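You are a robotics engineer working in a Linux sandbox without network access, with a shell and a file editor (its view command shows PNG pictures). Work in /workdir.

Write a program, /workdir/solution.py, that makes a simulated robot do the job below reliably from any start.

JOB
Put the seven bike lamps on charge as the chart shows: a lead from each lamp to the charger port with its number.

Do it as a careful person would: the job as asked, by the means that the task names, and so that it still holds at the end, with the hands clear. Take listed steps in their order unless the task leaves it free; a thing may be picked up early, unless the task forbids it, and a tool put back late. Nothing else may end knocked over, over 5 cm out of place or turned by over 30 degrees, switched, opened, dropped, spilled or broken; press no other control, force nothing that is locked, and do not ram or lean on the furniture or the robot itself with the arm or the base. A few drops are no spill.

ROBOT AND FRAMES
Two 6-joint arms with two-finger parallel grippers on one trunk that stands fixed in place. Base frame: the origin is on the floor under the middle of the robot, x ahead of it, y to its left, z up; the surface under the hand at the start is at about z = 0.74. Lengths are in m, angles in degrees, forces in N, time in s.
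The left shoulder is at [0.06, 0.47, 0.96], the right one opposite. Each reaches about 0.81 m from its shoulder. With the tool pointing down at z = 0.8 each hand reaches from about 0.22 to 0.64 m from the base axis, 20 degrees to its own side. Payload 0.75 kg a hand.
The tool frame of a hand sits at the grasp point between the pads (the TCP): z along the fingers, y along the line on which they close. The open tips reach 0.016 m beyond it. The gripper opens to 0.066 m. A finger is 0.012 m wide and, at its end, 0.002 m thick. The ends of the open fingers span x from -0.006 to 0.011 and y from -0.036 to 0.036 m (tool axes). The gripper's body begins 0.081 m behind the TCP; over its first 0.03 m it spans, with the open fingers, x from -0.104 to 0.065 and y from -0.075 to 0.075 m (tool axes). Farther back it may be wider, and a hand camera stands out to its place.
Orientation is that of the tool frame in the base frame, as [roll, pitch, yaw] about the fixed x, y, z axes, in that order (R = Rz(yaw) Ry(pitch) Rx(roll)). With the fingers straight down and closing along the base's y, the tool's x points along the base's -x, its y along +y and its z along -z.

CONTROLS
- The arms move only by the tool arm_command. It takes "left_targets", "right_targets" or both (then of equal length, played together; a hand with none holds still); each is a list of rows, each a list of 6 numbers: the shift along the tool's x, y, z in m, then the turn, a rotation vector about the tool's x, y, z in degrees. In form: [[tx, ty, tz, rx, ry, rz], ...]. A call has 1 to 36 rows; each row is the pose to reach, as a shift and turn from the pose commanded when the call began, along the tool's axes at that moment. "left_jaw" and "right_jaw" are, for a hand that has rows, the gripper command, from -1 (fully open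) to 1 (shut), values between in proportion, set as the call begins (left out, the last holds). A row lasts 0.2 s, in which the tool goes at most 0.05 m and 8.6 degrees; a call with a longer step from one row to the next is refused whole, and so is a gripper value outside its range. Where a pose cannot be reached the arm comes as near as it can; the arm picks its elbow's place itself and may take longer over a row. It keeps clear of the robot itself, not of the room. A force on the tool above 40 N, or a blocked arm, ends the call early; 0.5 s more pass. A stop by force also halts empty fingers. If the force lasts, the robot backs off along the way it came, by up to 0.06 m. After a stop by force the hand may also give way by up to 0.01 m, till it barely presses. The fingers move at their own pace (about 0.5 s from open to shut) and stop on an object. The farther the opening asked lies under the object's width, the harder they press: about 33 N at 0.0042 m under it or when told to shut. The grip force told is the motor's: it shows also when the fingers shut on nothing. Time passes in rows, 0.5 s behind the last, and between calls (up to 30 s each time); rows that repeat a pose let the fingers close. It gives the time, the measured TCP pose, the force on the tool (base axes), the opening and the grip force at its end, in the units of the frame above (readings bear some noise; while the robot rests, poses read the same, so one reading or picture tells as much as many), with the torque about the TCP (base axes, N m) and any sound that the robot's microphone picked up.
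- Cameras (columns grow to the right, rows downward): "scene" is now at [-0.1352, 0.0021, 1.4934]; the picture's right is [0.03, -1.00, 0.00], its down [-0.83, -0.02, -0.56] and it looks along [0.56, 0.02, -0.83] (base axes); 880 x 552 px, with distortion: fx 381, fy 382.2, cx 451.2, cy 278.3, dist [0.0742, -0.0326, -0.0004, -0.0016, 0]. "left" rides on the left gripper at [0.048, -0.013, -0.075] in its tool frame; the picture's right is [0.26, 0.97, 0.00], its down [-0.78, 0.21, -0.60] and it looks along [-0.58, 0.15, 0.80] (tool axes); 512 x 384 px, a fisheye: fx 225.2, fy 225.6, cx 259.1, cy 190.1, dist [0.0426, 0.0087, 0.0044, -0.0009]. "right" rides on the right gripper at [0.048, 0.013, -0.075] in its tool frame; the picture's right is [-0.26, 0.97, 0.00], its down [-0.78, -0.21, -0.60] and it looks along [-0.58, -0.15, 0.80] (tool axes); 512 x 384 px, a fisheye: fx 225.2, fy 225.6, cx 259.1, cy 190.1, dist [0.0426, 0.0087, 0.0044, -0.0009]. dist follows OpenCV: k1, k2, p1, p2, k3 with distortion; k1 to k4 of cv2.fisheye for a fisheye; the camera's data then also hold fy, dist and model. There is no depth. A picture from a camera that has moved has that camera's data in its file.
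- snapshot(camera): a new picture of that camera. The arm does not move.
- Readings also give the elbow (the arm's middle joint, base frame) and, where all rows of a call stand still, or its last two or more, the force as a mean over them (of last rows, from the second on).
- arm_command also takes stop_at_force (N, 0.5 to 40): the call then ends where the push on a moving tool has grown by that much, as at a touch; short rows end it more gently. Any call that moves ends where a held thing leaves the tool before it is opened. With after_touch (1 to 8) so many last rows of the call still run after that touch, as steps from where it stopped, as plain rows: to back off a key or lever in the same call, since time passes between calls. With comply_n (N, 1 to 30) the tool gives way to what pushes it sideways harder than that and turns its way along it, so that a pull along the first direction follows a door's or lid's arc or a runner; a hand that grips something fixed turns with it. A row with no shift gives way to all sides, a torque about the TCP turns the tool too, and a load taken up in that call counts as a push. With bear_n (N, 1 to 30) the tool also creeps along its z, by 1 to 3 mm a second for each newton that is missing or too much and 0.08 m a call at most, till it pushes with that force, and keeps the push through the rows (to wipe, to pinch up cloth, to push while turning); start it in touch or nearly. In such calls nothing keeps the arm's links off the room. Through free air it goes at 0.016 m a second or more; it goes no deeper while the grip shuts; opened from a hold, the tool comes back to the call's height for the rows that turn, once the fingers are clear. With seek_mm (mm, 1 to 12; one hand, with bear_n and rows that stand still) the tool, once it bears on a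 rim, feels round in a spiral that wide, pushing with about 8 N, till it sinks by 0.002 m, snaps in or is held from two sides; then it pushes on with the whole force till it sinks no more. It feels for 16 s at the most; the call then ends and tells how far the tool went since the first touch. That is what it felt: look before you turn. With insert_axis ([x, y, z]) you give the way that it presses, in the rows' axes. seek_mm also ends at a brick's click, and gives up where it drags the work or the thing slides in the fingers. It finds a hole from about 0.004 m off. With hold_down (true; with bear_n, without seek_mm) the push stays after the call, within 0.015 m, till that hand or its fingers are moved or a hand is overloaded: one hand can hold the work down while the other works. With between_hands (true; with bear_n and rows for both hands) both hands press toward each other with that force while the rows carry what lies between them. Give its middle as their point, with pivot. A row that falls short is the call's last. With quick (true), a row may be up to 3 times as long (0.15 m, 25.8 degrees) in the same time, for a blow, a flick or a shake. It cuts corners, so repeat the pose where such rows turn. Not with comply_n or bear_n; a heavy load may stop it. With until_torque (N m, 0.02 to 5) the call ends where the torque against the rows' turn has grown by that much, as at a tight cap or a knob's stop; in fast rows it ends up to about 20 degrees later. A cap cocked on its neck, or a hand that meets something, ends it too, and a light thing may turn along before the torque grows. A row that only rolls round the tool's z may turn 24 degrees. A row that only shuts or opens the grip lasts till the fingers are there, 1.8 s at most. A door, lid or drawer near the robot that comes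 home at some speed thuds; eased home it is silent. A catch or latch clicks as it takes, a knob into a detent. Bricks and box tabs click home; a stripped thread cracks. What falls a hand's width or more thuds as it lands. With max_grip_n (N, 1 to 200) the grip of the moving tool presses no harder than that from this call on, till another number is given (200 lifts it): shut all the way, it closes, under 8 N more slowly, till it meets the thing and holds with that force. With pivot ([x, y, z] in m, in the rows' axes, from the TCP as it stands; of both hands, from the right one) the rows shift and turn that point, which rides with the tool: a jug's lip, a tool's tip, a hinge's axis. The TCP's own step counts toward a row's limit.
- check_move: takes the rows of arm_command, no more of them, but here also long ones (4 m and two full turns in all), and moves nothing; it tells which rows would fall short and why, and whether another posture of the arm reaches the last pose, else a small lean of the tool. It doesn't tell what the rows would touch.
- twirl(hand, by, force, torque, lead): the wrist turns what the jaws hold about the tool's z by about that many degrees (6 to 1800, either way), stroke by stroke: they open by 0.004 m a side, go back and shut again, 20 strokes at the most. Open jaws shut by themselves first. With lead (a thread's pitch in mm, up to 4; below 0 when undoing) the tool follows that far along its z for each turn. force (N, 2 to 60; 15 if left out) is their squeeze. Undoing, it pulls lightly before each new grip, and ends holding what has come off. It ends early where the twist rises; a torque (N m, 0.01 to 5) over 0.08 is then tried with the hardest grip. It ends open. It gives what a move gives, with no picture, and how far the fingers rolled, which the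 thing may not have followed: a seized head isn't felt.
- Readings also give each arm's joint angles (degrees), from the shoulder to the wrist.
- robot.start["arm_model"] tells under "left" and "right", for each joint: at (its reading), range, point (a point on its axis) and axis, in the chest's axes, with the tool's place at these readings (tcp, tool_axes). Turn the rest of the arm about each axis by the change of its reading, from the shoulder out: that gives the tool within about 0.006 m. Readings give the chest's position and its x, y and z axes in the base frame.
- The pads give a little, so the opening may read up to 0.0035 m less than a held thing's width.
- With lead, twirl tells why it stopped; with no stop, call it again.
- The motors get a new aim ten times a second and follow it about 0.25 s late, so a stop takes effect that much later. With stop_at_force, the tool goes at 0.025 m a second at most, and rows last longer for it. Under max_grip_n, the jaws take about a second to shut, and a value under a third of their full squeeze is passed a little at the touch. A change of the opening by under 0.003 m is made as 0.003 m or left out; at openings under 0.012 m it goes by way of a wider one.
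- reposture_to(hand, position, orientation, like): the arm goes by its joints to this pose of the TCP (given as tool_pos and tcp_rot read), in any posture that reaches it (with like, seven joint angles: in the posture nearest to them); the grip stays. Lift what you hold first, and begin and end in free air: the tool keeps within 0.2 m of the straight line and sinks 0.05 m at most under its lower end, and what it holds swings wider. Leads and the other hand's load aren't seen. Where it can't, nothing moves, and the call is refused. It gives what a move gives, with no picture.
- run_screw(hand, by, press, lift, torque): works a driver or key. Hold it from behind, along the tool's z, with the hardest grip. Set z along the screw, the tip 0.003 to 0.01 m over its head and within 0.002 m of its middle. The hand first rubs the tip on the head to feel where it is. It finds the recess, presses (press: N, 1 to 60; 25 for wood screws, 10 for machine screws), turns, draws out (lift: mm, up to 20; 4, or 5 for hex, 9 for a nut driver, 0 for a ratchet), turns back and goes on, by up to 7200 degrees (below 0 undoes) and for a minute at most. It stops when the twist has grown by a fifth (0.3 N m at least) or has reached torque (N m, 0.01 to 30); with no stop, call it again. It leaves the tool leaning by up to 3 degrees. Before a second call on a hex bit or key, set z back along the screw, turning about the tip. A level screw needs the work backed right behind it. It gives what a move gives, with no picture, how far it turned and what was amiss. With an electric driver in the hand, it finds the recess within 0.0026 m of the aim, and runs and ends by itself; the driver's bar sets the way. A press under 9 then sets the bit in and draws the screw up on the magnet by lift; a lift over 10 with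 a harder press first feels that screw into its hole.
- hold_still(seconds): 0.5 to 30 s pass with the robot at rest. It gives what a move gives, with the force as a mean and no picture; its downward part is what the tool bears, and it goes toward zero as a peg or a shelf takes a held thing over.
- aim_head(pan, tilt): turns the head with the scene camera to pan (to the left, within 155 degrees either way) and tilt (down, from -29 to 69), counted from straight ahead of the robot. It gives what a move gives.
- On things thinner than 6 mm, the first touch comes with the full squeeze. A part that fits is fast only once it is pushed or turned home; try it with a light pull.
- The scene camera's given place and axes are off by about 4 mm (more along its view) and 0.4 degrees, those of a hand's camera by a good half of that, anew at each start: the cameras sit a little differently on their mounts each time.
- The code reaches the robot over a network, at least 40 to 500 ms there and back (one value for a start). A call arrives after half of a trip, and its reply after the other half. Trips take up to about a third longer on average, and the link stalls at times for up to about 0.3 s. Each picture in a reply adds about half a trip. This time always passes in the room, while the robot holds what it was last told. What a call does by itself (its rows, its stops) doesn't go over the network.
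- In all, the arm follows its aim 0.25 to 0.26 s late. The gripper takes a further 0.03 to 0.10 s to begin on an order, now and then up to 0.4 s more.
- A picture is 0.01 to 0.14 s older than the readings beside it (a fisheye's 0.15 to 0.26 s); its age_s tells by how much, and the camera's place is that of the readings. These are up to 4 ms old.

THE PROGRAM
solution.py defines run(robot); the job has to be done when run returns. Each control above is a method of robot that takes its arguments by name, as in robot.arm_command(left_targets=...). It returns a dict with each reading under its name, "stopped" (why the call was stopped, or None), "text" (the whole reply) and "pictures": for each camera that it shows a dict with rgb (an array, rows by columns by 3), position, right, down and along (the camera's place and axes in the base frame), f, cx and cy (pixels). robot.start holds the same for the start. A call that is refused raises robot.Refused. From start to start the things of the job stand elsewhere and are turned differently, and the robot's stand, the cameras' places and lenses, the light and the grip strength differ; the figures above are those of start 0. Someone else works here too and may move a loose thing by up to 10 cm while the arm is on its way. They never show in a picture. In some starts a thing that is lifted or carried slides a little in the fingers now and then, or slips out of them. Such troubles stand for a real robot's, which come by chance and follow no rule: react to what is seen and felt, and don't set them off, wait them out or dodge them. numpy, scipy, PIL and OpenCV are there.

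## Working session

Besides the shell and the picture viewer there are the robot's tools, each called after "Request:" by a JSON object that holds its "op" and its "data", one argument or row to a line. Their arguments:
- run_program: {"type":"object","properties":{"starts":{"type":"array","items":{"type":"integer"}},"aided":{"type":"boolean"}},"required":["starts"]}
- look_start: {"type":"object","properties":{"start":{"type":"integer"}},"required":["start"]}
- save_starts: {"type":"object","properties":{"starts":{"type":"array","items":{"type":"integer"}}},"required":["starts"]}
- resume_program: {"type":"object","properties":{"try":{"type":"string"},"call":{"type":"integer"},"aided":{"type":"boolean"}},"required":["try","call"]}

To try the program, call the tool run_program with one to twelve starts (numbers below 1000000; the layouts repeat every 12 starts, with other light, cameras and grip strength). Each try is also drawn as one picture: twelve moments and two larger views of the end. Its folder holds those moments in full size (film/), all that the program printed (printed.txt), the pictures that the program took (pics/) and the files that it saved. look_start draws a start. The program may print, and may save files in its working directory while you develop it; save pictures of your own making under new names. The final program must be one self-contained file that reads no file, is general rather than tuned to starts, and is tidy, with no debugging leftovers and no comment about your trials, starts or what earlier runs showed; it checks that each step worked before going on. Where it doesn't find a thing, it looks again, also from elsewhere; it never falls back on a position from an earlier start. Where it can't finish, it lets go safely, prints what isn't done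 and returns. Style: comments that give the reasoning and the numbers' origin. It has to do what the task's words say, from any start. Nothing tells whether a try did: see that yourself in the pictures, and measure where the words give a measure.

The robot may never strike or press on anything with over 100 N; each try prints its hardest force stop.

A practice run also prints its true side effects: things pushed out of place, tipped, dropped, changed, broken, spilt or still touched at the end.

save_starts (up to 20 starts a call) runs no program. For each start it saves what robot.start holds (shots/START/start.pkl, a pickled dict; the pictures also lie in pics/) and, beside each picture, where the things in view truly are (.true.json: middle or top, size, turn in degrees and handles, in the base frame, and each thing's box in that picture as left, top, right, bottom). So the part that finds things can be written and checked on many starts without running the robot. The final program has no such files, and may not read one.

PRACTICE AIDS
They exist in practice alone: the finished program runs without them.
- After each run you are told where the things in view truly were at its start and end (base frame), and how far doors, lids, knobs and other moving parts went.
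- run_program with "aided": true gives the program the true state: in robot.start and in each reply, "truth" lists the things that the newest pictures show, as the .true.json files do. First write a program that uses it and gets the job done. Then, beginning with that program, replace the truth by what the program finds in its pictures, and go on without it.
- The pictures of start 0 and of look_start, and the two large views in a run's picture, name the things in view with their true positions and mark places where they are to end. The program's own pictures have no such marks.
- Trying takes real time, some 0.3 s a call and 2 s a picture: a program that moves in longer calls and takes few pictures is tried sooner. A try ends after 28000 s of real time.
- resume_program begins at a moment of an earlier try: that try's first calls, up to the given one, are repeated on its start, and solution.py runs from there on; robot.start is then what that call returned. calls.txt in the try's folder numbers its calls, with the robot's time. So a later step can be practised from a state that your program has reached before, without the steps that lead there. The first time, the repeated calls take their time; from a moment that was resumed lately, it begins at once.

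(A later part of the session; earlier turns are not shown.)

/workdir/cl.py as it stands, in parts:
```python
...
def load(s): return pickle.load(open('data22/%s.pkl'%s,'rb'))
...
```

Request:
{"op": "run_program", "data": {
  "starts": [150,151,152,153,154,155,156,157,158,159,160,161]
}}

```text
start 150: the program ran to its end; ended at 780 s after 476 calls; force stops 0; side effects: none; picture: runs/028_start150/film.png
truly, at the start (base frame, m): black charging lead middle [0.266, 0.343, 0.742]; wide flat plug middle [0.385, 0.35, 0.745], turned -97.0 degrees; round plug middle [0.38, 0.308, 0.746], turned -97.0 degrees; black charging lead middle [0.321, 0.159, 0.742]; wide flat plug middle [0.447, 0.163, 0.745], turned -87.0 degrees; round plug middle [0.426, 0.131, 0.746], turned -95.0 degrees; black charging lead middle [0.34, 0.08, 0.742]; wide flat plug middle [0.457, 0.056, 0.745], turned -108.0 degrees; round plug middle [0.442, 0.018, 0.746], turned -113.0 degrees; black charging lead middle [0.361, -0.157, 0.743]; wide flat plug middle [0.479, -0.162, 0.745], turned -99.0 degrees; round plug middle [0.472, -0.203, 0.746], turned -103.0 degrees; white charging lead middle [0.365, 0.287, 0.742]; wide flat plug middle [0.486, 0.301, 0.745], turned -115.0 degrees; small flat plug middle [0.467, 0.264, 0.744], turned -115.0 degrees; white charging lead middle [0.319, -0.108, 0.743]
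truly, at the end (base frame, m): black charging lead middle [0.427, 0.224, 0.771]; wide flat plug middle [0.506, 0.074, 0.77], turned -91.0 degrees; round plug middle [0.505, 0.37, 0.791], turned 87.0 degrees; black charging lead middle [0.42, 0.209, 0.762]; wide flat plug middle [0.506, 0.106, 0.77], turned -90.0 degrees; round plug middle [0.506, 0.31, 0.792], turned -89.0 degrees; black charging lead middle [0.41, 0.122, 0.757]; wide flat plug middle [0.506, 0.042, 0.77], turned -91.0 degrees; round plug middle [0.507, 0.19, 0.792], turned -90.0 degrees; black charging lead middle [0.417, 0.129, 0.769]; wide flat plug middle [0.506, 0.01, 0.77], turned -92.0 degrees; round plug middle [0.506, 0.25, 0.791], turned -90.0 degrees; white charging lead middle [0.437, -0.158, 0.78]; wide flat plug middle [0.506, -0.022, 0.77], turned 91.0 degrees; small flat plug middle [0.505, -0.291, 0.792], turned 92.0 degrees; white charging lead middle [0.405, -0.118, 0.761]
All seven lamps are on charge.

start 151: the program ran to its end; ended at 784 s after 450 calls; force stops 0; side effects: none; picture: runs/028_start151/film.png
truly, at the start (base frame, m): black charging lead middle [0.282, 0.292, 0.742]; wide flat plug middle [0.379, 0.362, 0.745], turned -64.0 degrees; round plug middle [0.397, 0.324, 0.746], turned -64.0 degrees; black charging lead middle [0.29, 0.06, 0.742]; wide flat plug middle [0.382, 0.136, 0.745], turned -61.0 degrees; round plug middle [0.403, 0.099, 0.746], turned -61.0 degrees; black charging lead middle [0.363, 0.119, 0.744]; wide flat plug middle [0.48, 0.134, 0.745], turned -96.0 degrees; round plug middle [0.475, 0.093, 0.746], turned -96.0 degrees; black charging lead middle [0.287, -0.104, 0.744]; wide flat plug middle [0.395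, -0.152, 0.746], turned -129.0 degrees; round plug middle [0.372, -0.19, 0.746], turned -123.0 degrees; white charging lead middle [0.363, 0.285, 0.744]; wide flat plug middle [0.483, 0.266, 0.745], turned -121.0 degrees; small flat plug middle [0.461, 0.23, 0.744], turned -121.0 degrees; white charging lead middle [0.354, -0.102, 0.743]
truly, at the end (base frame, m): black charging lead middle [0.43, 0.225, 0.769]; wide flat plug middle [0.506, 0.074, 0.77], turned -91.0 degrees; round plug middle [0.507, 0.37, 0.793], turned 93.0 degrees; black charging lead middle [0.411, 0.122, 0.759]; wide flat plug middle [0.506, 0.042, 0.77], turned -90.0 degrees; round plug middle [0.506, 0.19, 0.792], turned -90.0 degrees; black charging lead middle [0.426, 0.21, 0.763]; wide flat plug middle [0.506, 0.106, 0.77], turned -90.0 degrees; round plug middle [0.505, 0.31, 0.792], turned -89.0 degrees; black charging lead middle [0.413, 0.126, 0.769]; wide flat plug middle [0.506, 0.01, 0.77], turned -91.0 degrees; round plug middle [0.506, 0.25, 0.793], turned -90.0 degrees; white charging lead middle [0.413, -0.159, 0.766]; wide flat plug middle [0.506, -0.022, 0.771], turned -90.0 degrees; small flat plug middle [0.505, -0.29, 0.792], turned -92.0 degrees; white charging lead middle [0.394, -0.116, 0.758]
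All seven lamps are on charge.

start 152: the program ran to its end; ended at 850 s after 496 calls; force stops 0; side effects: none; picture: runs/028_start152/film.png
truly, at the start (base frame, m): black charging lead middle [0.387, 0.312, 0.742]; wide flat plug middle [0.501, 0.347, 0.745], turned -83.0 degrees; round plug middle [0.506, 0.306, 0.746], turned -83.0 degrees; black charging lead middle [0.293, 0.185, 0.743]; wide flat plug middle [0.405, 0.145, 0.745], turned -118.0 degrees; round plug middle [0.384, 0.108, 0.746], turned -120.0 degrees; black charging lead middle [0.318, 0.069, 0.742]; wide flat plug middle [0.434, 0.042, 0.745], turned -113.0 degrees; round plug middle [0.418, 0.004, 0.746], turned -113.0 degrees; black charging lead middle [0.339, -0.133, 0.742]; wide flat plug middle [0.456, -0.138, 0.745], turned -101.0 degrees; round plug middle [0.45, -0.179, 0.746], turned -103.0 degrees; white charging lead middle [0.348, 0.204, 0.743]; wide flat plug middle [0.451, 0.245, 0.745], turned -87.0 degrees; small flat plug middle [0.474, 0.205, 0.744], turned -80.0 degrees; white charging lead middle [0.327, -0.068, 0.743]
truly, at the end (base frame, m): black charging lead middle [0.43, 0.221, 0.766]; wide flat plug middle [0.505, 0.074, 0.771], turned -90.0 degrees; round plug middle [0.506, 0.37, 0.792], turned -89.0 degrees; black charging lead middle [0.421, 0.21, 0.761]; wide flat plug middle [0.506, 0.106, 0.77], turned -91.0 degrees; round plug middle [0.506, 0.31, 0.792], turned -89.0 degrees; black charging lead middle [0.41, 0.12, 0.757]; wide flat plug middle [0.506, 0.042, 0.77], turned -91.0 degrees; round plug middle [0.507, 0.19, 0.792], turned -89.0 degrees; black charging lead middle [0.416, 0.128, 0.772]; wide flat plug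 middle [0.506, 0.01, 0.77], turned -90.0 degrees; round plug middle [0.507, 0.25, 0.792], turned -90.0 degrees; white charging lead middle [0.412, -0.157, 0.766]; wide flat plug middle [0.505, -0.022, 0.771], turned -89.0 degrees; small flat plug middle [0.505, -0.289, 0.792], turned -91.0 degrees; white charging lead middle [0.394, -0.116, 0.758]
All seven lamps are on charge.

start 153: the program ran to its end; ended at 902 s after 446 calls; force stops 0; side effects: none; picture: runs/028_start153/film.png
truly, at the start (base frame, m): black charging lead middle [0.333, 0.39, 0.742]; wide flat plug middle [0.453, 0.389, 0.745], turned -100.0 degrees; round plug middle [0.445, 0.348, 0.746], turned -100.0 degrees; black charging lead middle [0.305, 0.13, 0.742]; wide flat plug middle [0.426, 0.162, 0.745], turned -73.0 degrees; round plug middle [0.415, 0.129, 0.746], turned -82.0 degrees; black charging lead middle [0.333, 0.051, 0.742]; wide flat plug middle [0.448, 0.078, 0.745], turned -84.0 degrees; round plug middle [0.452, 0.037, 0.746], turned -88.0 degrees; black charging lead middle [0.358, -0.198, 0.742]; wide flat plug middle [0.449, -0.142, 0.745], turned -80.0 degrees; round plug middle [0.485, -0.174, 0.746], turned -73.0 degrees; white charging lead middle [0.384, 0.19, 0.742]; wide flat plug middle [0.495, 0.233, 0.745], turned -79.0 degrees; small flat plug middle [0.502, 0.191, 0.744], turned -79.0 degrees; white charging lead middle [0.283, -0.057, 0.742]
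truly, at the end (base frame, m): black charging lead middle [0.428, 0.223, 0.781]; wide flat plug middle [0.506, 0.074, 0.77], turned -91.0 degrees; round plug middle [0.506, 0.369, 0.792], turned 91.0 degrees; black charging lead middle [0.425, 0.211, 0.755]; wide flat plug middle [0.506, 0.106, 0.77], turned -91.0 degrees; round plug middle [0.506, 0.31, 0.791], turned -90.0 degrees; black charging lead middle [0.41, 0.12, 0.759]; wide flat plug middle [0.506, 0.042, 0.77], turned -91.0 degrees; round plug middle [0.506, 0.189, 0.791], turned -87.0 degrees; black charging lead middle [0.412, 0.129, 0.773]; wide flat plug middle [0.506, 0.011, 0.77], turned -93.0 degrees; round plug middle [0.506, 0.25, 0.792], turned 53.0 degrees; white charging lead middle [0.413, -0.156, 0.767]; wide flat plug middle [0.506, -0.022, 0.771], turned -90.0 degrees; small flat plug middle [0.505, -0.29, 0.792], turned -91.0 degrees; white charging lead middle [0.394, -0.116, 0.758]
All seven lamps are on charge.

start 154: the program ran to its end; ended at 812 s after 434 calls; force stops 0; side effects: none; picture: runs/028_start154/film.png
truly, at the start (base frame, m): black charging lead middle [0.308, 0.41, 0.742]; wide flat plug middle [0.419, 0.366, 0.745], turned -122.0 degrees; round plug middle [0.396, 0.33, 0.746], turned -122.0 degrees; black charging lead middle [0.323, 0.165, 0.742]; wide flat plug middle [0.44, 0.141, 0.745], turned -112.0 degrees; round plug middle [0.425, 0.102, 0.746], turned -112.0 degrees; black charging lead middle [0.283, 0.053, 0.742]; wide flat plug middle [0.41, 0.047, 0.745], turned -100.0 degrees; round plug middle [0.386, 0.018, 0.746], turned -93.0 degrees; black charging lead middle [0.311, -0.177, 0.742]; wide flat plug middle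 [0.426, -0.147, 0.745], turned -86.0 degrees; round plug middle [0.429, -0.189, 0.746], turned -86.0 degrees; white charging lead middle [0.349, 0.265, 0.742]; wide flat plug middle [0.465, 0.24, 0.745], turned -112.0 degrees; small flat plug middle [0.448, 0.201, 0.744], turned -112.0 degrees; white charging lead middle [0.342, -0.03, 0.742]
truly, at the end (base frame, m): black charging lead middle [0.426, 0.224, 0.774]; wide flat plug middle [0.506, 0.074, 0.77], turned -91.0 degrees; round plug middle [0.505, 0.37, 0.792], turned 92.0 degrees; black charging lead middle [0.42, 0.21, 0.761]; wide flat plug middle [0.506, 0.106, 0.77], turned -91.0 degrees; round plug middle [0.506, 0.31, 0.792], turned -89.0 degrees; black charging lead middle [0.41, 0.121, 0.758]; wide flat plug middle [0.506, 0.042, 0.77], turned -91.0 degrees; round plug middle [0.507, 0.19, 0.792], turned -90.0 degrees; black charging lead middle [0.415, 0.129, 0.772]; wide flat plug middle [0.506, 0.01, 0.77], turned -90.0 degrees; round plug middle [0.507, 0.25, 0.793], turned -90.0 degrees; white charging lead middle [0.413, -0.156, 0.766]; wide flat plug middle [0.506, -0.022, 0.771], turned -90.0 degrees; small flat plug middle [0.505, -0.29, 0.792], turned -91.0 degrees; white charging lead middle [0.393, -0.115, 0.758]
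All seven lamps are on charge.

start 155: the program ran to its end; ended at 818 s after 491 calls; force stops 0; side effects: none; picture: runs/028_start155/film.png
truly, at the start (base frame, m): black charging lead middle [0.301, 0.308, 0.742]; wide flat plug middle [0.418, 0.325, 0.745], turned -92.0 degrees; round plug middle [0.417, 0.283, 0.746], turned -92.0 degrees; black charging lead middle [0.353, 0.147, 0.742]; wide flat plug middle [0.472, 0.151, 0.745], turned -98.0 degrees; round plug middle [0.466, 0.109, 0.746], turned -98.0 degrees; black charging lead middle [0.325, 0.034, 0.742]; wide flat plug middle [0.444, 0.029, 0.745], turned -102.0 degrees; round plug middle [0.435, -0.012, 0.746], turned -103.0 degrees; black charging lead middle [0.349, -0.16, 0.743]; wide flat plug middle [0.462, -0.152, 0.745], turned -96.0 degrees; round plug middle [0.469, -0.193, 0.746], turned -98.0 degrees; white charging lead middle [0.38, 0.246, 0.742]; wide flat plug middle [0.5, 0.231, 0.745], turned -119.0 degrees; small flat plug middle [0.479, 0.194, 0.744], turned -119.0 degrees; white charging lead middle [0.307, -0.102, 0.743]
truly, at the end (base frame, m): black charging lead middle [0.42, 0.21, 0.762]; wide flat plug middle [0.506, 0.106, 0.769], turned -92.0 degrees; round plug middle [0.507, 0.31, 0.792], turned -90.0 degrees; black charging lead middle [0.412, 0.123, 0.756]; wide flat plug middle [0.506, 0.042, 0.77], turned -92.0 degrees; round plug middle [0.507, 0.19, 0.792], turned -89.0 degrees; black charging lead middle [0.433, 0.135, 0.767]; wide flat plug middle [0.505, 0.011, 0.77], turned -93.0 degrees; round plug middle [0.507, 0.25, 0.792], turned -90.0 degrees; black charging lead middle [0.425, 0.22, 0.766]; wide flat plug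 middle [0.506, 0.074, 0.77], turned -91.0 degrees; round plug middle [0.507, 0.37, 0.793], turned -91.0 degrees; white charging lead middle [0.413, -0.159, 0.767]; wide flat plug middle [0.505, -0.022, 0.771], turned -90.0 degrees; small flat plug middle [0.505, -0.29, 0.792], turned -91.0 degrees; white charging lead middle [0.405, -0.116, 0.759]
All seven lamps are on charge.

start 156: the program ran to its end; ended at 945 s after 545 calls; force stops 0; side effects: none; picture: runs/028_start156/film.png
truly, at the start (base frame, m): black charging lead middle [0.313, 0.258, 0.743]; wide flat plug middle [0.4, 0.34, 0.745], turned -54.0 degrees; round plug middle [0.423, 0.305, 0.746], turned -57.0 degrees; black charging lead middle [0.298, 0.153, 0.744]; wide flat plug middle [0.422, 0.128, 0.745], turned -103.0 degrees; round plug middle [0.392, 0.097, 0.746], turned -106.0 degrees; black charging lead middle [0.294, 0.06, 0.742]; wide flat plug middle [0.41, 0.033, 0.745], turned -113.0 degrees; round plug middle [0.394, -0.006, 0.746], turned -113.0 degrees; black charging lead middle [0.377, -0.213, 0.742]; wide flat plug middle [0.476, -0.162, 0.745], turned -59.0 degrees; round plug middle [0.498, -0.198, 0.746], turned -59.0 degrees; white charging lead middle [0.307, 0.195, 0.743]; wide flat plug middle [0.417, 0.219, 0.745], turned -88.0 degrees; small flat plug middle [0.43, 0.183, 0.744], turned -93.0 degrees; white charging lead middle [0.289, -0.092, 0.742]
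truly, at the end (base frame, m): black charging lead middle [0.418, 0.221, 0.765]; wide flat plug middle [0.506, 0.106, 0.77], turned -91.0 degrees; round plug middle [0.507, 0.31, 0.791], turned 86.0 degrees; black charging lead middle [0.427, 0.129, 0.757]; wide flat plug middle [0.506, 0.042, 0.77], turned -90.0 degrees; round plug middle [0.505, 0.19, 0.792], turned -90.0 degrees; black charging lead middle [0.429, 0.137, 0.762]; wide flat plug middle [0.506, 0.011, 0.77], turned -92.0 degrees; round plug middle [0.506, 0.25, 0.792], turned -89.0 degrees; black charging lead middle [0.427, 0.218, 0.765]; wide flat plug middle [0.506, 0.074, 0.77], turned -91.0 degrees; round plug middle [0.506, 0.37, 0.791], turned -89.0 degrees; white charging lead middle [0.413, -0.157, 0.766]; wide flat plug middle [0.505, -0.022, 0.77], turned -90.0 degrees; small flat plug middle [0.505, -0.29, 0.792], turned -91.0 degrees; white charging lead middle [0.394, -0.115, 0.758]
All seven lamps are on charge.

start 157: the program ran to its end; ended at 911 s after 455 calls; force stops 0; side effects: none; picture: runs/028_start157/film.png
truly, at the start (base frame, m): black charging lead middle [0.311, 0.365, 0.743]; wide flat plug middle [0.446, 0.357, 0.745], turned -96.0 degrees; round plug middle [0.399, 0.323, 0.746], turned -90.0 degrees; black charging lead middle [0.344, 0.08, 0.742]; wide flat plug middle [0.43, 0.162, 0.745], turned -57.0 degrees; round plug middle [0.453, 0.127, 0.746], turned -57.0 degrees; black charging lead middle [0.293, -0.023, 0.743]; wide flat plug middle [0.403, 0.039, 0.745], turned -66.0 degrees; round plug middle [0.398, 0.003, 0.746], turned -62.0 degrees; black charging lead middle [0.343, -0.2, 0.742]; wide flat plug middle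 [0.437, -0.132, 0.745], turned -58.0 degrees; round plug middle [0.46, -0.168, 0.746], turned -58.0 degrees; white charging lead middle [0.358, 0.284, 0.742]; wide flat plug middle [0.474, 0.262, 0.745], turned -108.0 degrees; small flat plug middle [0.459, 0.224, 0.744], turned -114.0 degrees; white charging lead middle [0.328, -0.073, 0.742]
truly, at the end (base frame, m): black charging lead middle [0.428, 0.225, 0.773]; wide flat plug middle [0.506, 0.074, 0.77], turned -91.0 degrees; round plug middle [0.506, 0.37, 0.793], turned 94.0 degrees; black charging lead middle [0.421, 0.21, 0.759]; wide flat plug middle [0.506, 0.106, 0.77], turned -91.0 degrees; round plug middle [0.507, 0.31, 0.791], turned -89.0 degrees; black charging lead middle [0.411, 0.12, 0.757]; wide flat plug middle [0.506, 0.042, 0.77], turned -90.0 degrees; round plug middle [0.507, 0.19, 0.792], turned -90.0 degrees; black charging lead middle [0.415, 0.128, 0.771]; wide flat plug middle [0.506, 0.01, 0.77], turned -92.0 degrees; round plug middle [0.506, 0.25, 0.792], turned -91.0 degrees; white charging lead middle [0.413, -0.156, 0.767]; wide flat plug middle [0.506, -0.022, 0.771], turned -90.0 degrees; small flat plug middle [0.505, -0.29, 0.792], turned -91.0 degrees; white charging lead middle [0.393, -0.117, 0.758]
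All seven lamps are on charge.

start 158: the program ran to its end; ended at 1000 s after 497 calls; force stops 0; side effects: none; picture: runs/028_start158/film.png
truly, at the start (base frame, m): black charging lead middle [0.346, 0.333, 0.742]; wide flat plug middle [0.454, 0.383, 0.745], turned -75.0 degrees; round plug middle [0.465, 0.342, 0.746], turned -75.0 degrees; black charging lead middle [0.333, 0.116, 0.742]; wide flat plug middle [0.451, 0.128, 0.745], turned -94.0 degrees; round plug middle [0.448, 0.087, 0.746], turned -94.0 degrees; black charging lead middle [0.329, -0.007, 0.742]; wide flat plug middle [0.436, 0.046, 0.745], turned -74.0 degrees; round plug middle [0.447, 0.005, 0.746], turned -74.0 degrees; black charging lead middle [0.353, -0.225, 0.743]; wide flat plug middle [0.446, -0.151, 0.745], turned -61.0 degrees; round plug middle [0.467, -0.187, 0.746], turned -61.0 degrees; white charging lead middle [0.317, 0.247, 0.742]; wide flat plug middle [0.435, 0.239, 0.745], turned -104.0 degrees; small flat plug middle [0.424, 0.198, 0.744], turned -104.0 degrees; white charging lead middle [0.353, -0.089, 0.742]
truly, at the end (base frame, m): black charging lead middle [0.444, 0.221, 0.775]; wide flat plug middle [0.506, 0.074, 0.77], turned -92.0 degrees; round plug middle [0.507, 0.37, 0.792], turned -90.0 degrees; black charging lead middle [0.42, 0.208, 0.76]; wide flat plug middle [0.506, 0.106, 0.77], turned -91.0 degrees; round plug middle [0.506, 0.309, 0.791], turned -89.0 degrees; black charging lead middle [0.411, 0.12, 0.757]; wide flat plug middle [0.506, 0.042, 0.77], turned -91.0 degrees; round plug middle [0.507, 0.19, 0.792], turned -89.0 degrees; black charging lead middle [0.415, 0.129, 0.773]; wide flat plug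 middle [0.506, 0.01, 0.77], turned -91.0 degrees; round plug middle [0.507, 0.25, 0.793], turned -90.0 degrees; white charging lead middle [0.413, -0.157, 0.766]; wide flat plug middle [0.506, -0.022, 0.771], turned -90.0 degrees; small flat plug middle [0.505, -0.29, 0.792], turned -91.0 degrees; white charging lead middle [0.394, -0.115, 0.758]
All seven lamps are on charge.

start 159: the program ran to its end; ended at 893 s after 477 calls; force stops 0; side effects: none; picture: runs/028_start159/film.png
truly, at the start (base frame, m): black charging lead middle [0.377, 0.302, 0.742]; wide flat plug middle [0.493, 0.325, 0.745], turned -89.0 degrees; round plug middle [0.495, 0.283, 0.746], turned -89.0 degrees; black charging lead middle [0.281, 0.108, 0.742]; wide flat plug middle [0.391, 0.152, 0.745], turned -78.0 degrees; round plug middle [0.4, 0.111, 0.746], turned -78.0 degrees; black charging lead middle [0.333, 0.013, 0.742]; wide flat plug middle [0.448, 0.044, 0.745], turned -85.0 degrees; round plug middle [0.452, 0.002, 0.746], turned -85.0 degrees; black charging lead middle [0.308, -0.205, 0.742]; wide flat plug middle [0.406, -0.137, 0.745], turned -65.0 degrees; round plug middle [0.423, -0.175, 0.746], turned -65.0 degrees; white charging lead middle [0.272, 0.184, 0.742]; wide flat plug middle [0.374, 0.245, 0.745], turned -69.0 degrees; small flat plug middle [0.388, 0.205, 0.744], turned -69.0 degrees; white charging lead middle [0.335, -0.083, 0.742]
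truly, at the end (base frame, m): black charging lead middle [0.426, 0.222, 0.78]; wide flat plug middle [0.506, 0.074, 0.77], turned -91.0 degrees; round plug middle [0.507, 0.37, 0.793], turned 90.0 degrees; black charging lead middle [0.421, 0.21, 0.761]; wide flat plug middle [0.506, 0.106, 0.77], turned -91.0 degrees; round plug middle [0.507, 0.31, 0.792], turned -89.0 degrees; black charging lead middle [0.41, 0.123, 0.759]; wide flat plug middle [0.506, 0.042, 0.77], turned -91.0 degrees; round plug middle [0.506, 0.19, 0.792], turned -89.0 degrees; black charging lead middle [0.415, 0.128, 0.768]; wide flat plug middle [0.506, 0.01, 0.77], turned -92.0 degrees; round plug middle [0.507, 0.25, 0.792], turned -89.0 degrees; white charging lead middle [0.413, -0.156, 0.766]; wide flat plug middle [0.505, -0.022, 0.771], turned -91.0 degrees; small flat plug middle [0.505, -0.289, 0.792], turned -92.0 degrees; white charging lead middle [0.394, -0.116, 0.759]
All seven lamps are on charge.

start 160: the program ran to its end; ended at 787 s after 476 calls; force stops 0; side effects: none; picture: runs/028_start160/film.png
truly, at the start (base frame, m): black charging lead middle [0.302, 0.287, 0.743]; wide flat plug middle [0.4, 0.354, 0.745], turned -66.0 degrees; round plug middle [0.417, 0.316, 0.746], turned -69.0 degrees; black charging lead middle [0.29, 0.187, 0.744]; wide flat plug middle [0.397, 0.135, 0.745], turned -124.0 degrees; round plug middle [0.373, 0.101, 0.746], turned -125.0 degrees; black charging lead middle [0.351, 0.035, 0.742]; wide flat plug middle [0.469, 0.056, 0.745], turned -90.0 degrees; round plug middle [0.469, 0.014, 0.746], turned -90.0 degrees; black charging lead middle [0.36, -0.164, 0.744]; wide flat plug middle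 [0.475, -0.129, 0.745], turned -81.0 degrees; round plug middle [0.478, -0.171, 0.746], turned -81.0 degrees; white charging lead middle [0.286, 0.236, 0.745]; wide flat plug middle [0.398, 0.264, 0.745], turned -86.0 degrees; small flat plug middle [0.405, 0.224, 0.744], turned -90.0 degrees; white charging lead middle [0.297, -0.104, 0.742]
truly, at the end (base frame, m): black charging lead middle [0.431, 0.221, 0.77]; wide flat plug middle [0.506, 0.074, 0.77], turned -90.0 degrees; round plug middle [0.506, 0.37, 0.792], turned -89.0 degrees; black charging lead middle [0.422, 0.21, 0.765]; wide flat plug middle [0.506, 0.106, 0.77], turned -91.0 degrees; round plug middle [0.506, 0.31, 0.793], turned -90.0 degrees; black charging lead middle [0.41, 0.123, 0.759]; wide flat plug middle [0.506, 0.042, 0.769], turned -92.0 degrees; round plug middle [0.507, 0.19, 0.792], turned -90.0 degrees; black charging lead middle [0.414, 0.127, 0.767]; wide flat plug middle [0.506, 0.01, 0.77], turned -91.0 degrees; round plug middle [0.506, 0.25, 0.792], turned -90.0 degrees; white charging lead middle [0.413, -0.156, 0.767]; wide flat plug middle [0.506, -0.022, 0.771], turned -90.0 degrees; small flat plug middle [0.504, -0.289, 0.792], turned -91.0 degrees; white charging lead middle [0.394, -0.114, 0.758]
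All seven lamps are on charge.

start 161: the program ran to its end; ended at 1006 s after 562 calls; force stops 0; side effects: none; picture: runs/028_start161/film.png
truly, at the start (base frame, m): black charging lead middle [0.357, 0.381, 0.742]; wide flat plug middle [0.475, 0.394, 0.745], turned -94.0 degrees; round plug middle [0.472, 0.352, 0.746], turned -94.0 degrees; black charging lead middle [0.342, 0.077, 0.744]; wide flat plug middle [0.447, 0.146, 0.745], turned -67.0 degrees; round plug middle [0.451, 0.105, 0.746], turned -66.0 degrees; black charging lead middle [0.29, 0.008, 0.744]; wide flat plug middle [0.402, 0.047, 0.745], turned -83.0 degrees; round plug middle [0.41, 0.006, 0.746], turned -82.0 degrees; black charging lead middle [0.366, -0.166, 0.742]; wide flat plug middle [0.485, -0.157, 0.745], turned -96.0 degrees; round plug middle [0.48, -0.199, 0.746], turned -96.0 degrees; white charging lead middle [0.332, 0.187, 0.742]; wide flat plug middle [0.442, 0.233, 0.745], turned -77.0 degrees; small flat plug middle [0.45, 0.192, 0.744], turned -77.0 degrees; white charging lead middle [0.353, 0.01, 0.743]
truly, at the end (base frame, m): black charging lead middle [0.411, 0.214, 0.766]; wide flat plug middle [0.506, 0.106, 0.77], turned -91.0 degrees; round plug middle [0.507, 0.31, 0.792], turned 90.0 degrees; black charging lead middle [0.45, 0.089, 0.759]; wide flat plug middle [0.506, 0.042, 0.77], turned 88.0 degrees; round plug middle [0.506, 0.19, 0.791], turned 90.0 degrees; black charging lead middle [0.433, 0.148, 0.778]; wide flat plug middle [0.506, 0.011, 0.769], turned -94.0 degrees; round plug middle [0.507, 0.25, 0.792], turned 91.0 degrees; black charging lead middle [0.422, 0.218, 0.776]; wide flat plug middle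 [0.506, 0.074, 0.77], turned -91.0 degrees; round plug middle [0.507, 0.37, 0.793], turned 90.0 degrees; white charging lead middle [0.413, -0.156, 0.766]; wide flat plug middle [0.506, -0.022, 0.771], turned -90.0 degrees; small flat plug middle [0.505, -0.29, 0.792], turned -91.0 degrees; white charging lead middle [0.394, -0.115, 0.758]
All seven lamps are on charge.
```

```bash
cd /workdir; cmp solution.py final028.py && echo "solution.py unchanged"; ls runs/028_start150 runs/028_start150/film; ls runs/028_start150/pics | tail -6; tail -4 runs/028_start150/calls.txt | cut -c1-300; cat runs/028_start*/printed.txt | sort | uniq -c; python -c "
from PIL import Image; import glob
for f in sorted(glob.glob('runs/028_start150/film/*'))+['runs/028_start150/film.png']:
    if f.endswith('png') or f.endswith('jpg'): print(f, Image.open(f).size)"; cat whites.py
```

```text
solution.py unchanged
runs/028_start150:
calls.txt
film
film.png
pics
printed.txt
solution.py

runs/028_start150/film:
00_0s.png
01_39s.png
02_64s.png
03_103s.png
04_141s.png
05_198s.png
06_246s.png
07_343s.png
08_429s.png
09_594s.png
10_699s.png
11_780s.png
519_left.json
519_left.png
521_left.json
521_left.png
524_left.json
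524_left.png
473 776.0 s arm_command
474 776.0 s snapshot
475 777.1 s arm_command
476 779.7 s arm_command
     12 All seven lamps are on charge.
runs/028_start150/film/00_0s.png (640, 400)
runs/028_start150/film/01_39s.png (640, 400)
runs/028_start150/film/02_64s.png (640, 400)
runs/028_start150/film/03_103s.png (640, 400)
runs/028_start150/film/04_141s.png (640, 400)
runs/028_start150/film/05_198s.png (640, 400)
runs/028_start150/film/06_246s.png (640, 400)
runs/028_start150/film/07_343s.png (640, 400)
runs/028_start150/film/08_429s.png (640, 400)
runs/028_start150/film/09_594s.png (640, 400)
runs/028_start150/film/10_699s.png (640, 400)
runs/028_start150/film/11_780s.png (640, 400)
runs/028_start150/film.png (1280, 1000)
"""whites.py run starts...: rectified last scene picture, right half enlarged"""
import sys,dev as D,cv2,numpy as np, core as c
ims=[]
for s in sys.argv[2:]:
    L=D.load('runs/%s_start%s'%(sys.argv[1],s))
    p=[e[2]['pictures']['scene'] for e in L if e[0]=='snapshot' and 'scene' in e[2]['pictures']][-1]
    cam=c.Camera(p); X,Y=np.meshgrid(np.arange(.58,.27,-.0007),np.arange(.04,-.34,-.0007),indexing='ij')
    uv=cam.project(np.stack([X,Y,X*0+.76],-1)).astype(np.float32); rgb=cv2.remap(p['rgb'],uv,None,cv2.INTER_CUBIC).astype(float)
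    lo=np.percentile(rgb,15)*.8; im=np.ascontiguousarray((np.clip((rgb-lo)/(rgb.max()-lo),0,1)*255).astype(np.uint8)); cv2.putText(im,s,(4,18),0,0.6,(255,0,0),2); ims.append(im)
while len(ims)%3: ims.append(ims[0]*0)
cv2.imwrite('/tmp/a.png',np.vstack([np.hstack(ims[k:k+3]) for k in range(0,len(ims),3)])[...,::-1])
```

View /workdir/runs/028_start161/film.png

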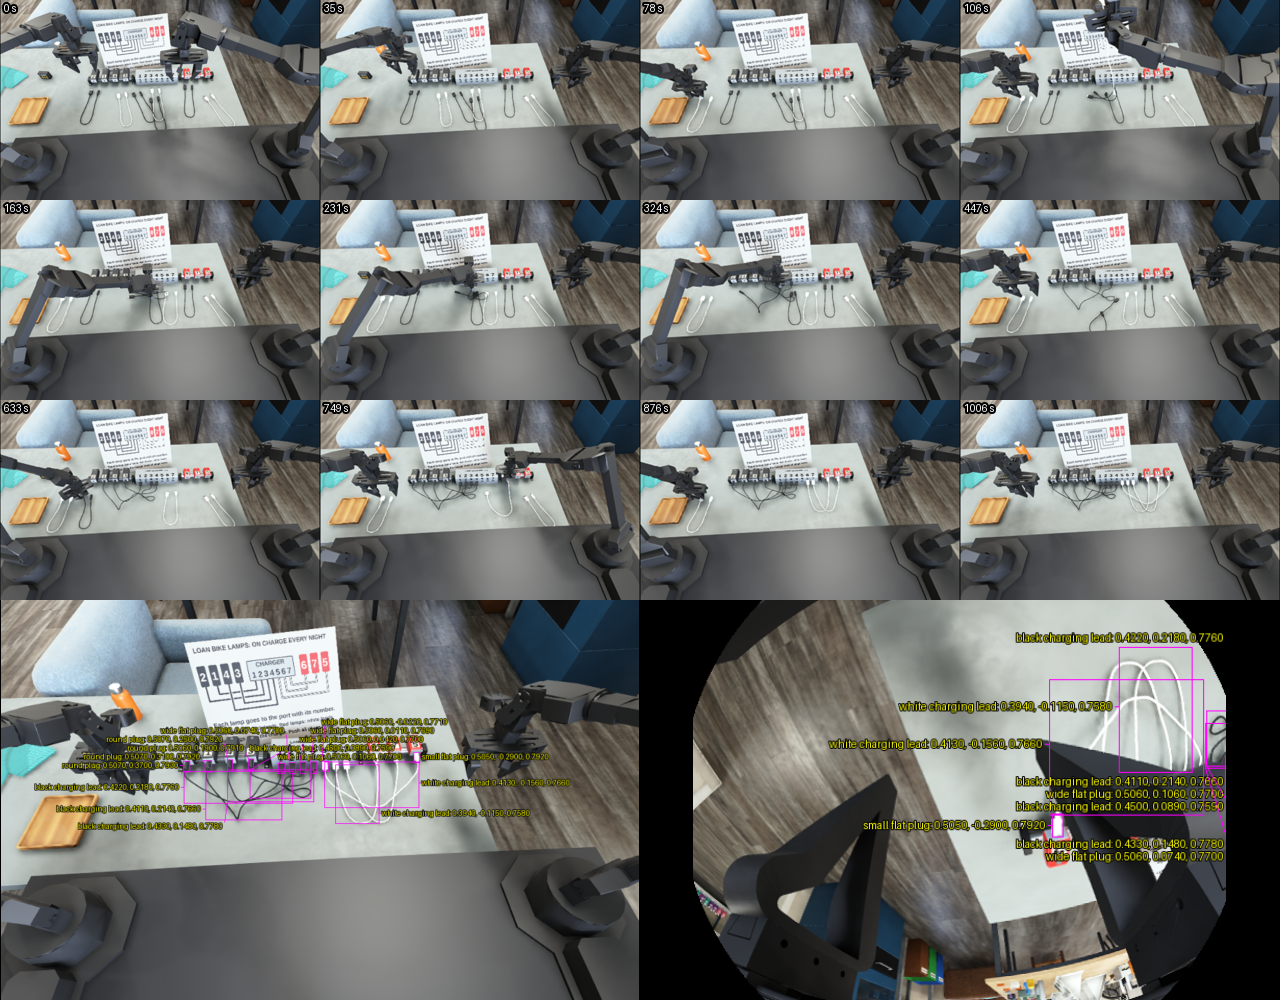

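```bash
cd /workdir; cat > end028.py <<'E'
import glob, json, cv2, numpy as np
ends, close = [], []
for s in range(150, 162):
    d = 'runs/028_start%d' % s
    im = cv2.imread(sorted(glob.glob(d + '/film/11_*'))[0])
    crop = cv2.resize(im[125:245, 295:455], None, fx=3.4, fy=3.4, interpolation=cv2.INTER_CUBIC).astype(float)
    lo = np.percentile(crop, 15) * .8
    crop = np.ascontiguousarray((np.clip((crop - lo) / (crop.max() - lo), 0, 1) * 255).astype(np.uint8))
    cv2.putText(crop, str(s), (4, 400), 0, 0.7, (0, 0, 255), 2); ends.append(crop)
    # the right hand's last three pictures are those of the closing look
    rights = sorted(glob.glob(d + '/pics/*_right.png'), key=lambda f: int(f.split('/')[-1].split('_')[0]))
    print(s, [(f.split('/')[-1], np.round(json.load(open(f[:-3] + 'json'))['position'], 2).tolist()) for f in rights[-4:]])
cv2.imwrite('/tmp/a.png', np.vstack([np.hstack(ends[k:k + 3]) for k in range(0, 12, 3)]))
E
python end028.py
```

```text
150 [('508_right.png', [0.47, -0.26, 0.95]), ('510_right.png', [0.47, -0.14, 0.94]), ('512_right.png', [0.42, -0.06, 0.95]), ('514_right.png', [0.4, -0.02, 0.94])]
151 [('481_right.png', [0.47, -0.26, 0.95]), ('483_right.png', [0.46, -0.14, 0.95]), ('485_right.png', [0.42, -0.06, 0.95]), ('487_right.png', [0.4, -0.03, 0.95])]
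152 [('515_right.png', [0.4, -0.06, 0.95]), ('517_right.png', [0.4, -0.05, 0.95]), ('527_right.png', [0.44, -0.08, 0.88]), ('540_right.png', [0.44, -0.07, 0.87])]
153 [('481_right.png', [0.46, -0.26, 0.95]), ('483_right.png', [0.44, -0.14, 0.95]), ('485_right.png', [0.39, -0.05, 0.95]), ('488_right.png', [0.39, -0.02, 0.95])]
154 [('468_right.png', [0.47, -0.26, 0.95]), ('470_right.png', [0.44, -0.14, 0.95]), ('472_right.png', [0.4, -0.06, 0.95]), ('474_right.png', [0.4, -0.05, 0.94])]
155 [('522_right.png', [0.47, -0.26, 0.95]), ('524_right.png', [0.44, -0.14, 0.95]), ('526_right.png', [0.4, -0.06, 0.95]), ('528_right.png', [0.4, -0.05, 0.94])]
156 [('580_right.png', [0.46, -0.26, 0.94]), ('582_right.png', [0.46, -0.13, 0.95]), ('584_right.png', [0.42, -0.05, 0.95]), ('586_right.png', [0.39, -0.02, 0.95])]
157 [('491_right.png', [0.46, -0.25, 0.94]), ('493_right.png', [0.45, -0.12, 0.94]), ('495_right.png', [0.41, -0.04, 0.94]), ('497_right.png', [0.38, -0.0, 0.94])]
158 [('534_right.png', [0.47, -0.25, 0.94]), ('536_right.png', [0.43, -0.13, 0.95]), ('538_right.png', [0.39, -0.04, 0.95]), ('540_right.png', [0.39, -0.01, 0.95])]
159 [('511_right.png', [0.46, -0.26, 0.95]), ('513_right.png', [0.44, -0.13, 0.95]), ('515_right.png', [0.39, -0.05, 0.95]), ('517_right.png', [0.39, -0.02, 0.95])]
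160 [('508_right.png', [0.46, -0.25, 0.95]), ('510_right.png', [0.46, -0.13, 0.95]), ('512_right.png', [0.41, -0.05, 0.94]), ('514_right.png', [0.39, -0.01, 0.95])]
161 [('598_right.png', [0.46, -0.26, 0.95]), ('600_right.png', [0.46, -0.13, 0.95]), ('602_right.png', [0.42, -0.05, 0.94]), ('604_right.png', [0.39, -0.02, 0.94])]
```

View /tmp/a.png

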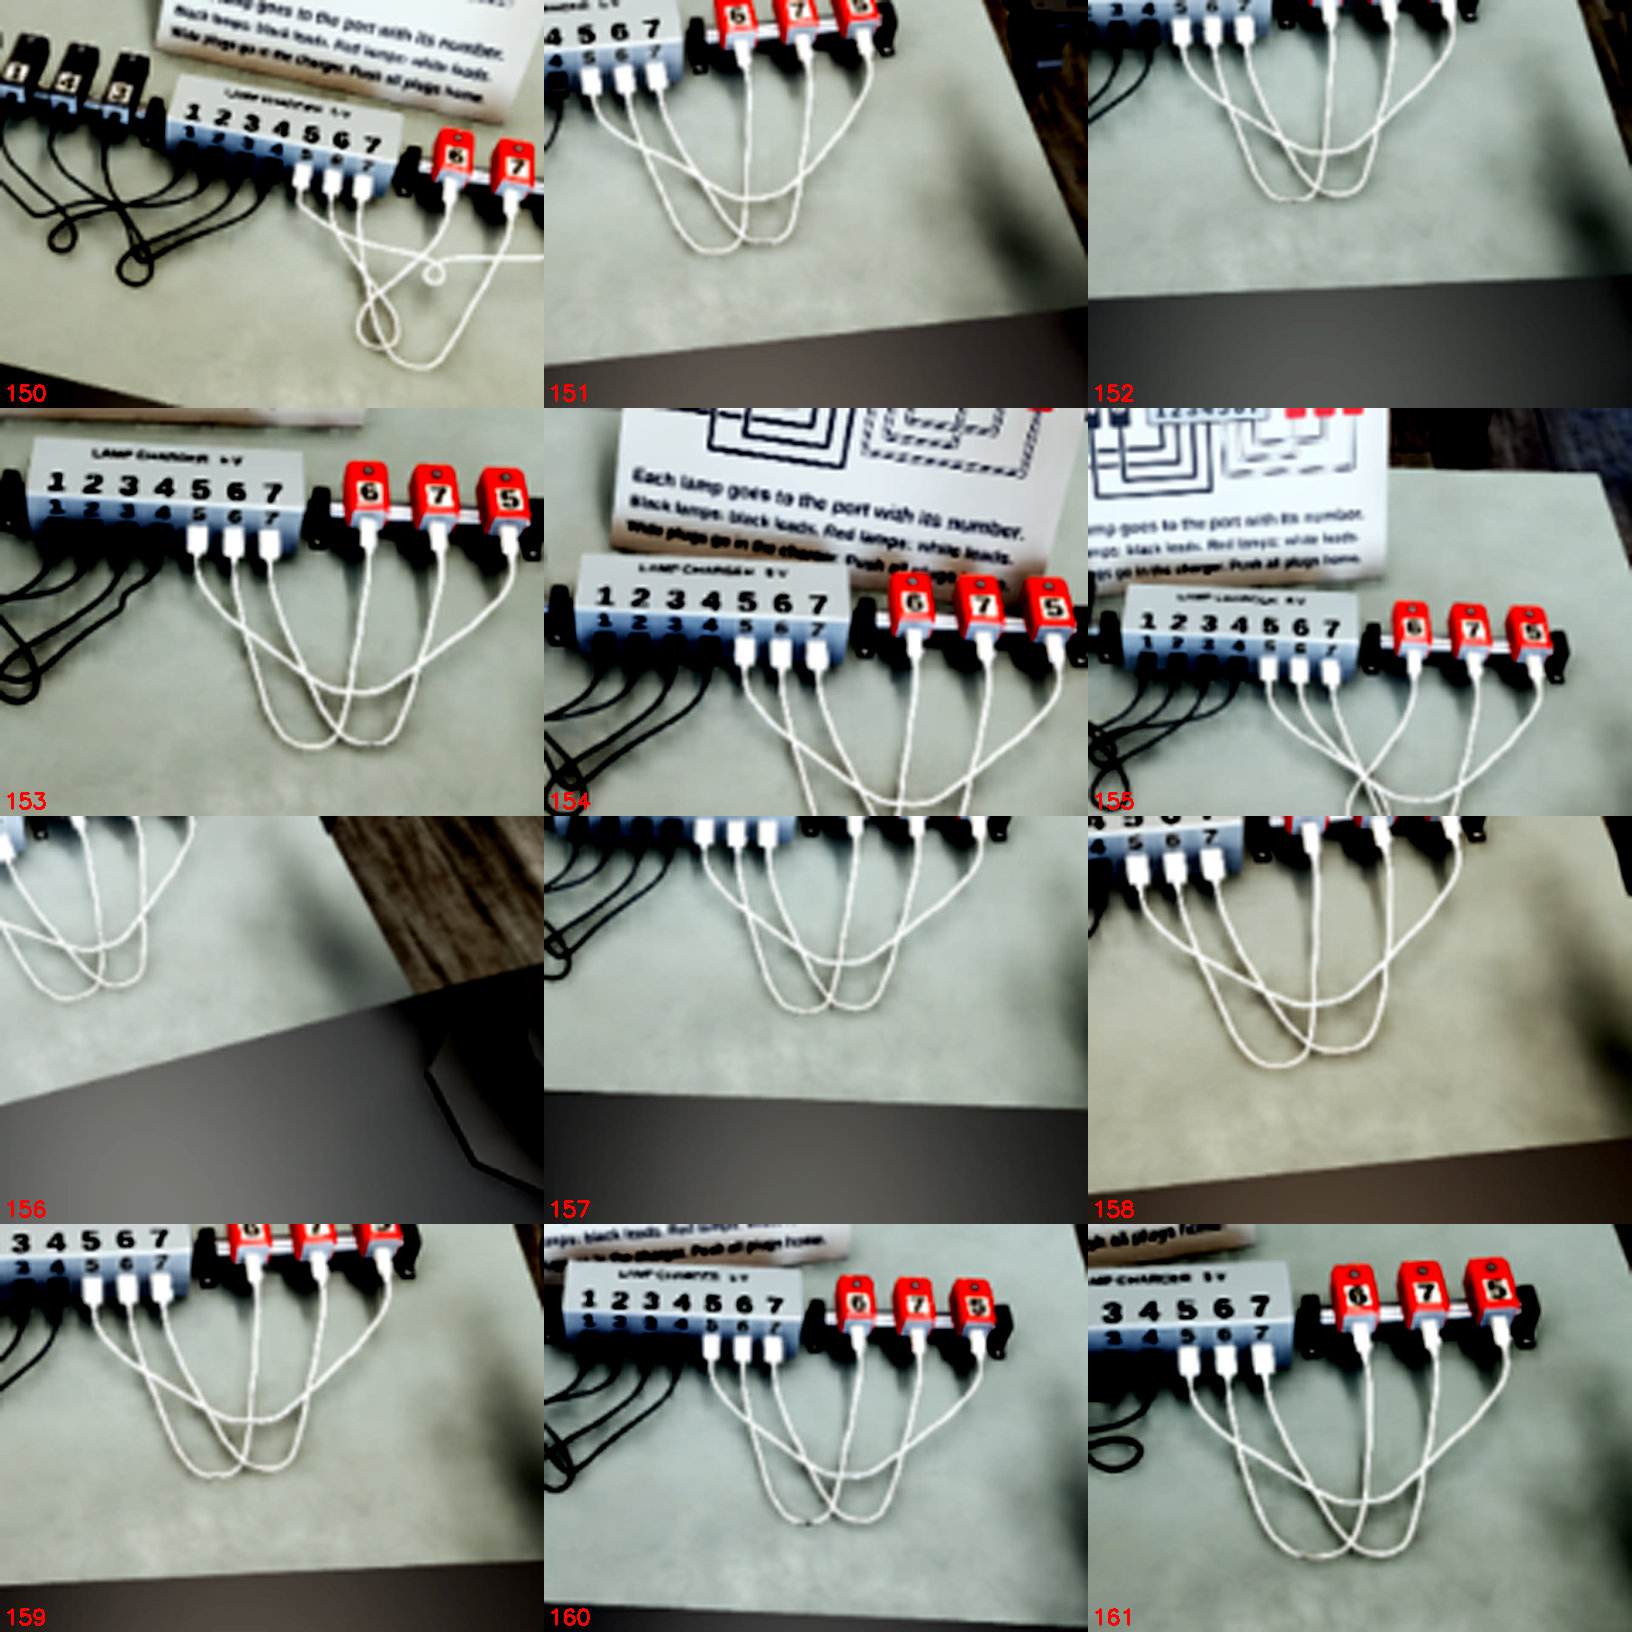

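```bash
cd /workdir; cat > end028b.py <<'E'
import glob, json, cv2, numpy as np
ends=[]
for s,(x,y) in {150:(345,140),154:(295,150),155:(285,155),156:(235,80)}.items():
    im = cv2.imread(sorted(glob.glob('runs/028_start%d/film/11_*'%s))[0])
    crop = cv2.resize(im[y:y+120, x:x+160], None, fx=4, fy=4, interpolation=cv2.INTER_CUBIC).astype(float)
    lo = np.percentile(crop, 15) * .8
    crop = np.ascontiguousarray((np.clip((crop - lo) / (crop.max() - lo), 0, 1) * 255).astype(np.uint8))
    cv2.putText(crop, str(s), (4, 470), 0, 0.8, (0, 0, 255), 2); ends.append(crop)
cv2.imwrite('/tmp/a.png', np.vstack([np.hstack(ends[:2]), np.hstack(ends[2:])]))
tiles=[]
for s in range(150,162):
    fs = sorted(glob.glob('runs/028_start%d/pics/*_right.png'%s), key=lambda f: int(f.split('/')[-1].split('_')[0]))
    pos = [json.load(open(f[:-3]+'json'))['position'] for f in fs]
    k = max(i for i,p in enumerate(pos) if p[1] < -0.22 and p[2] > 0.93)
    for f in (fs[k], fs[k+2]):
        im = cv2.resize(cv2.imread(f)[20:220, 110:410], None, fx=1.4, fy=1.4, interpolation=cv2.INTER_CUBIC)
        cv2.putText(im, str(s), (4, 20), 0, 0.7, (0, 0, 255), 2); tiles.append(im)
cv2.imwrite('/tmp/b.png', np.vstack([np.hstack(tiles[k:k+4]) for k in range(0,24,4)]))
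E
python end028b.py; cat runs/028_start*/calls.txt | awk '{$1="";$2="";print}' | cut -c1-120 | sort | uniq -c | sort -rn | head; cat runs/028_start150/pics/508_right.json | head -c 600; echo; for s in $(seq 150 161); do cmp runs/028_start$s/solution.py solution.py; done; echo compared
```

```text
   4314   s arm_command
   1491   s snapshot
{"position": [0.4657, -0.2634, 0.9476], "right": [0.002, 0.9977, 0.0679], "down": [0.8128, -0.0411, 0.5811], "along": [0.5826, 0.0541, -0.811], "f": 225.2, "cx": 259.1, "cy": 190.1, "fy": 225.6, "dist": [0.0426, 0.0087, 0.0044, -0.0009], "model": "fisheye", "age_s": 0.21}
compared
```

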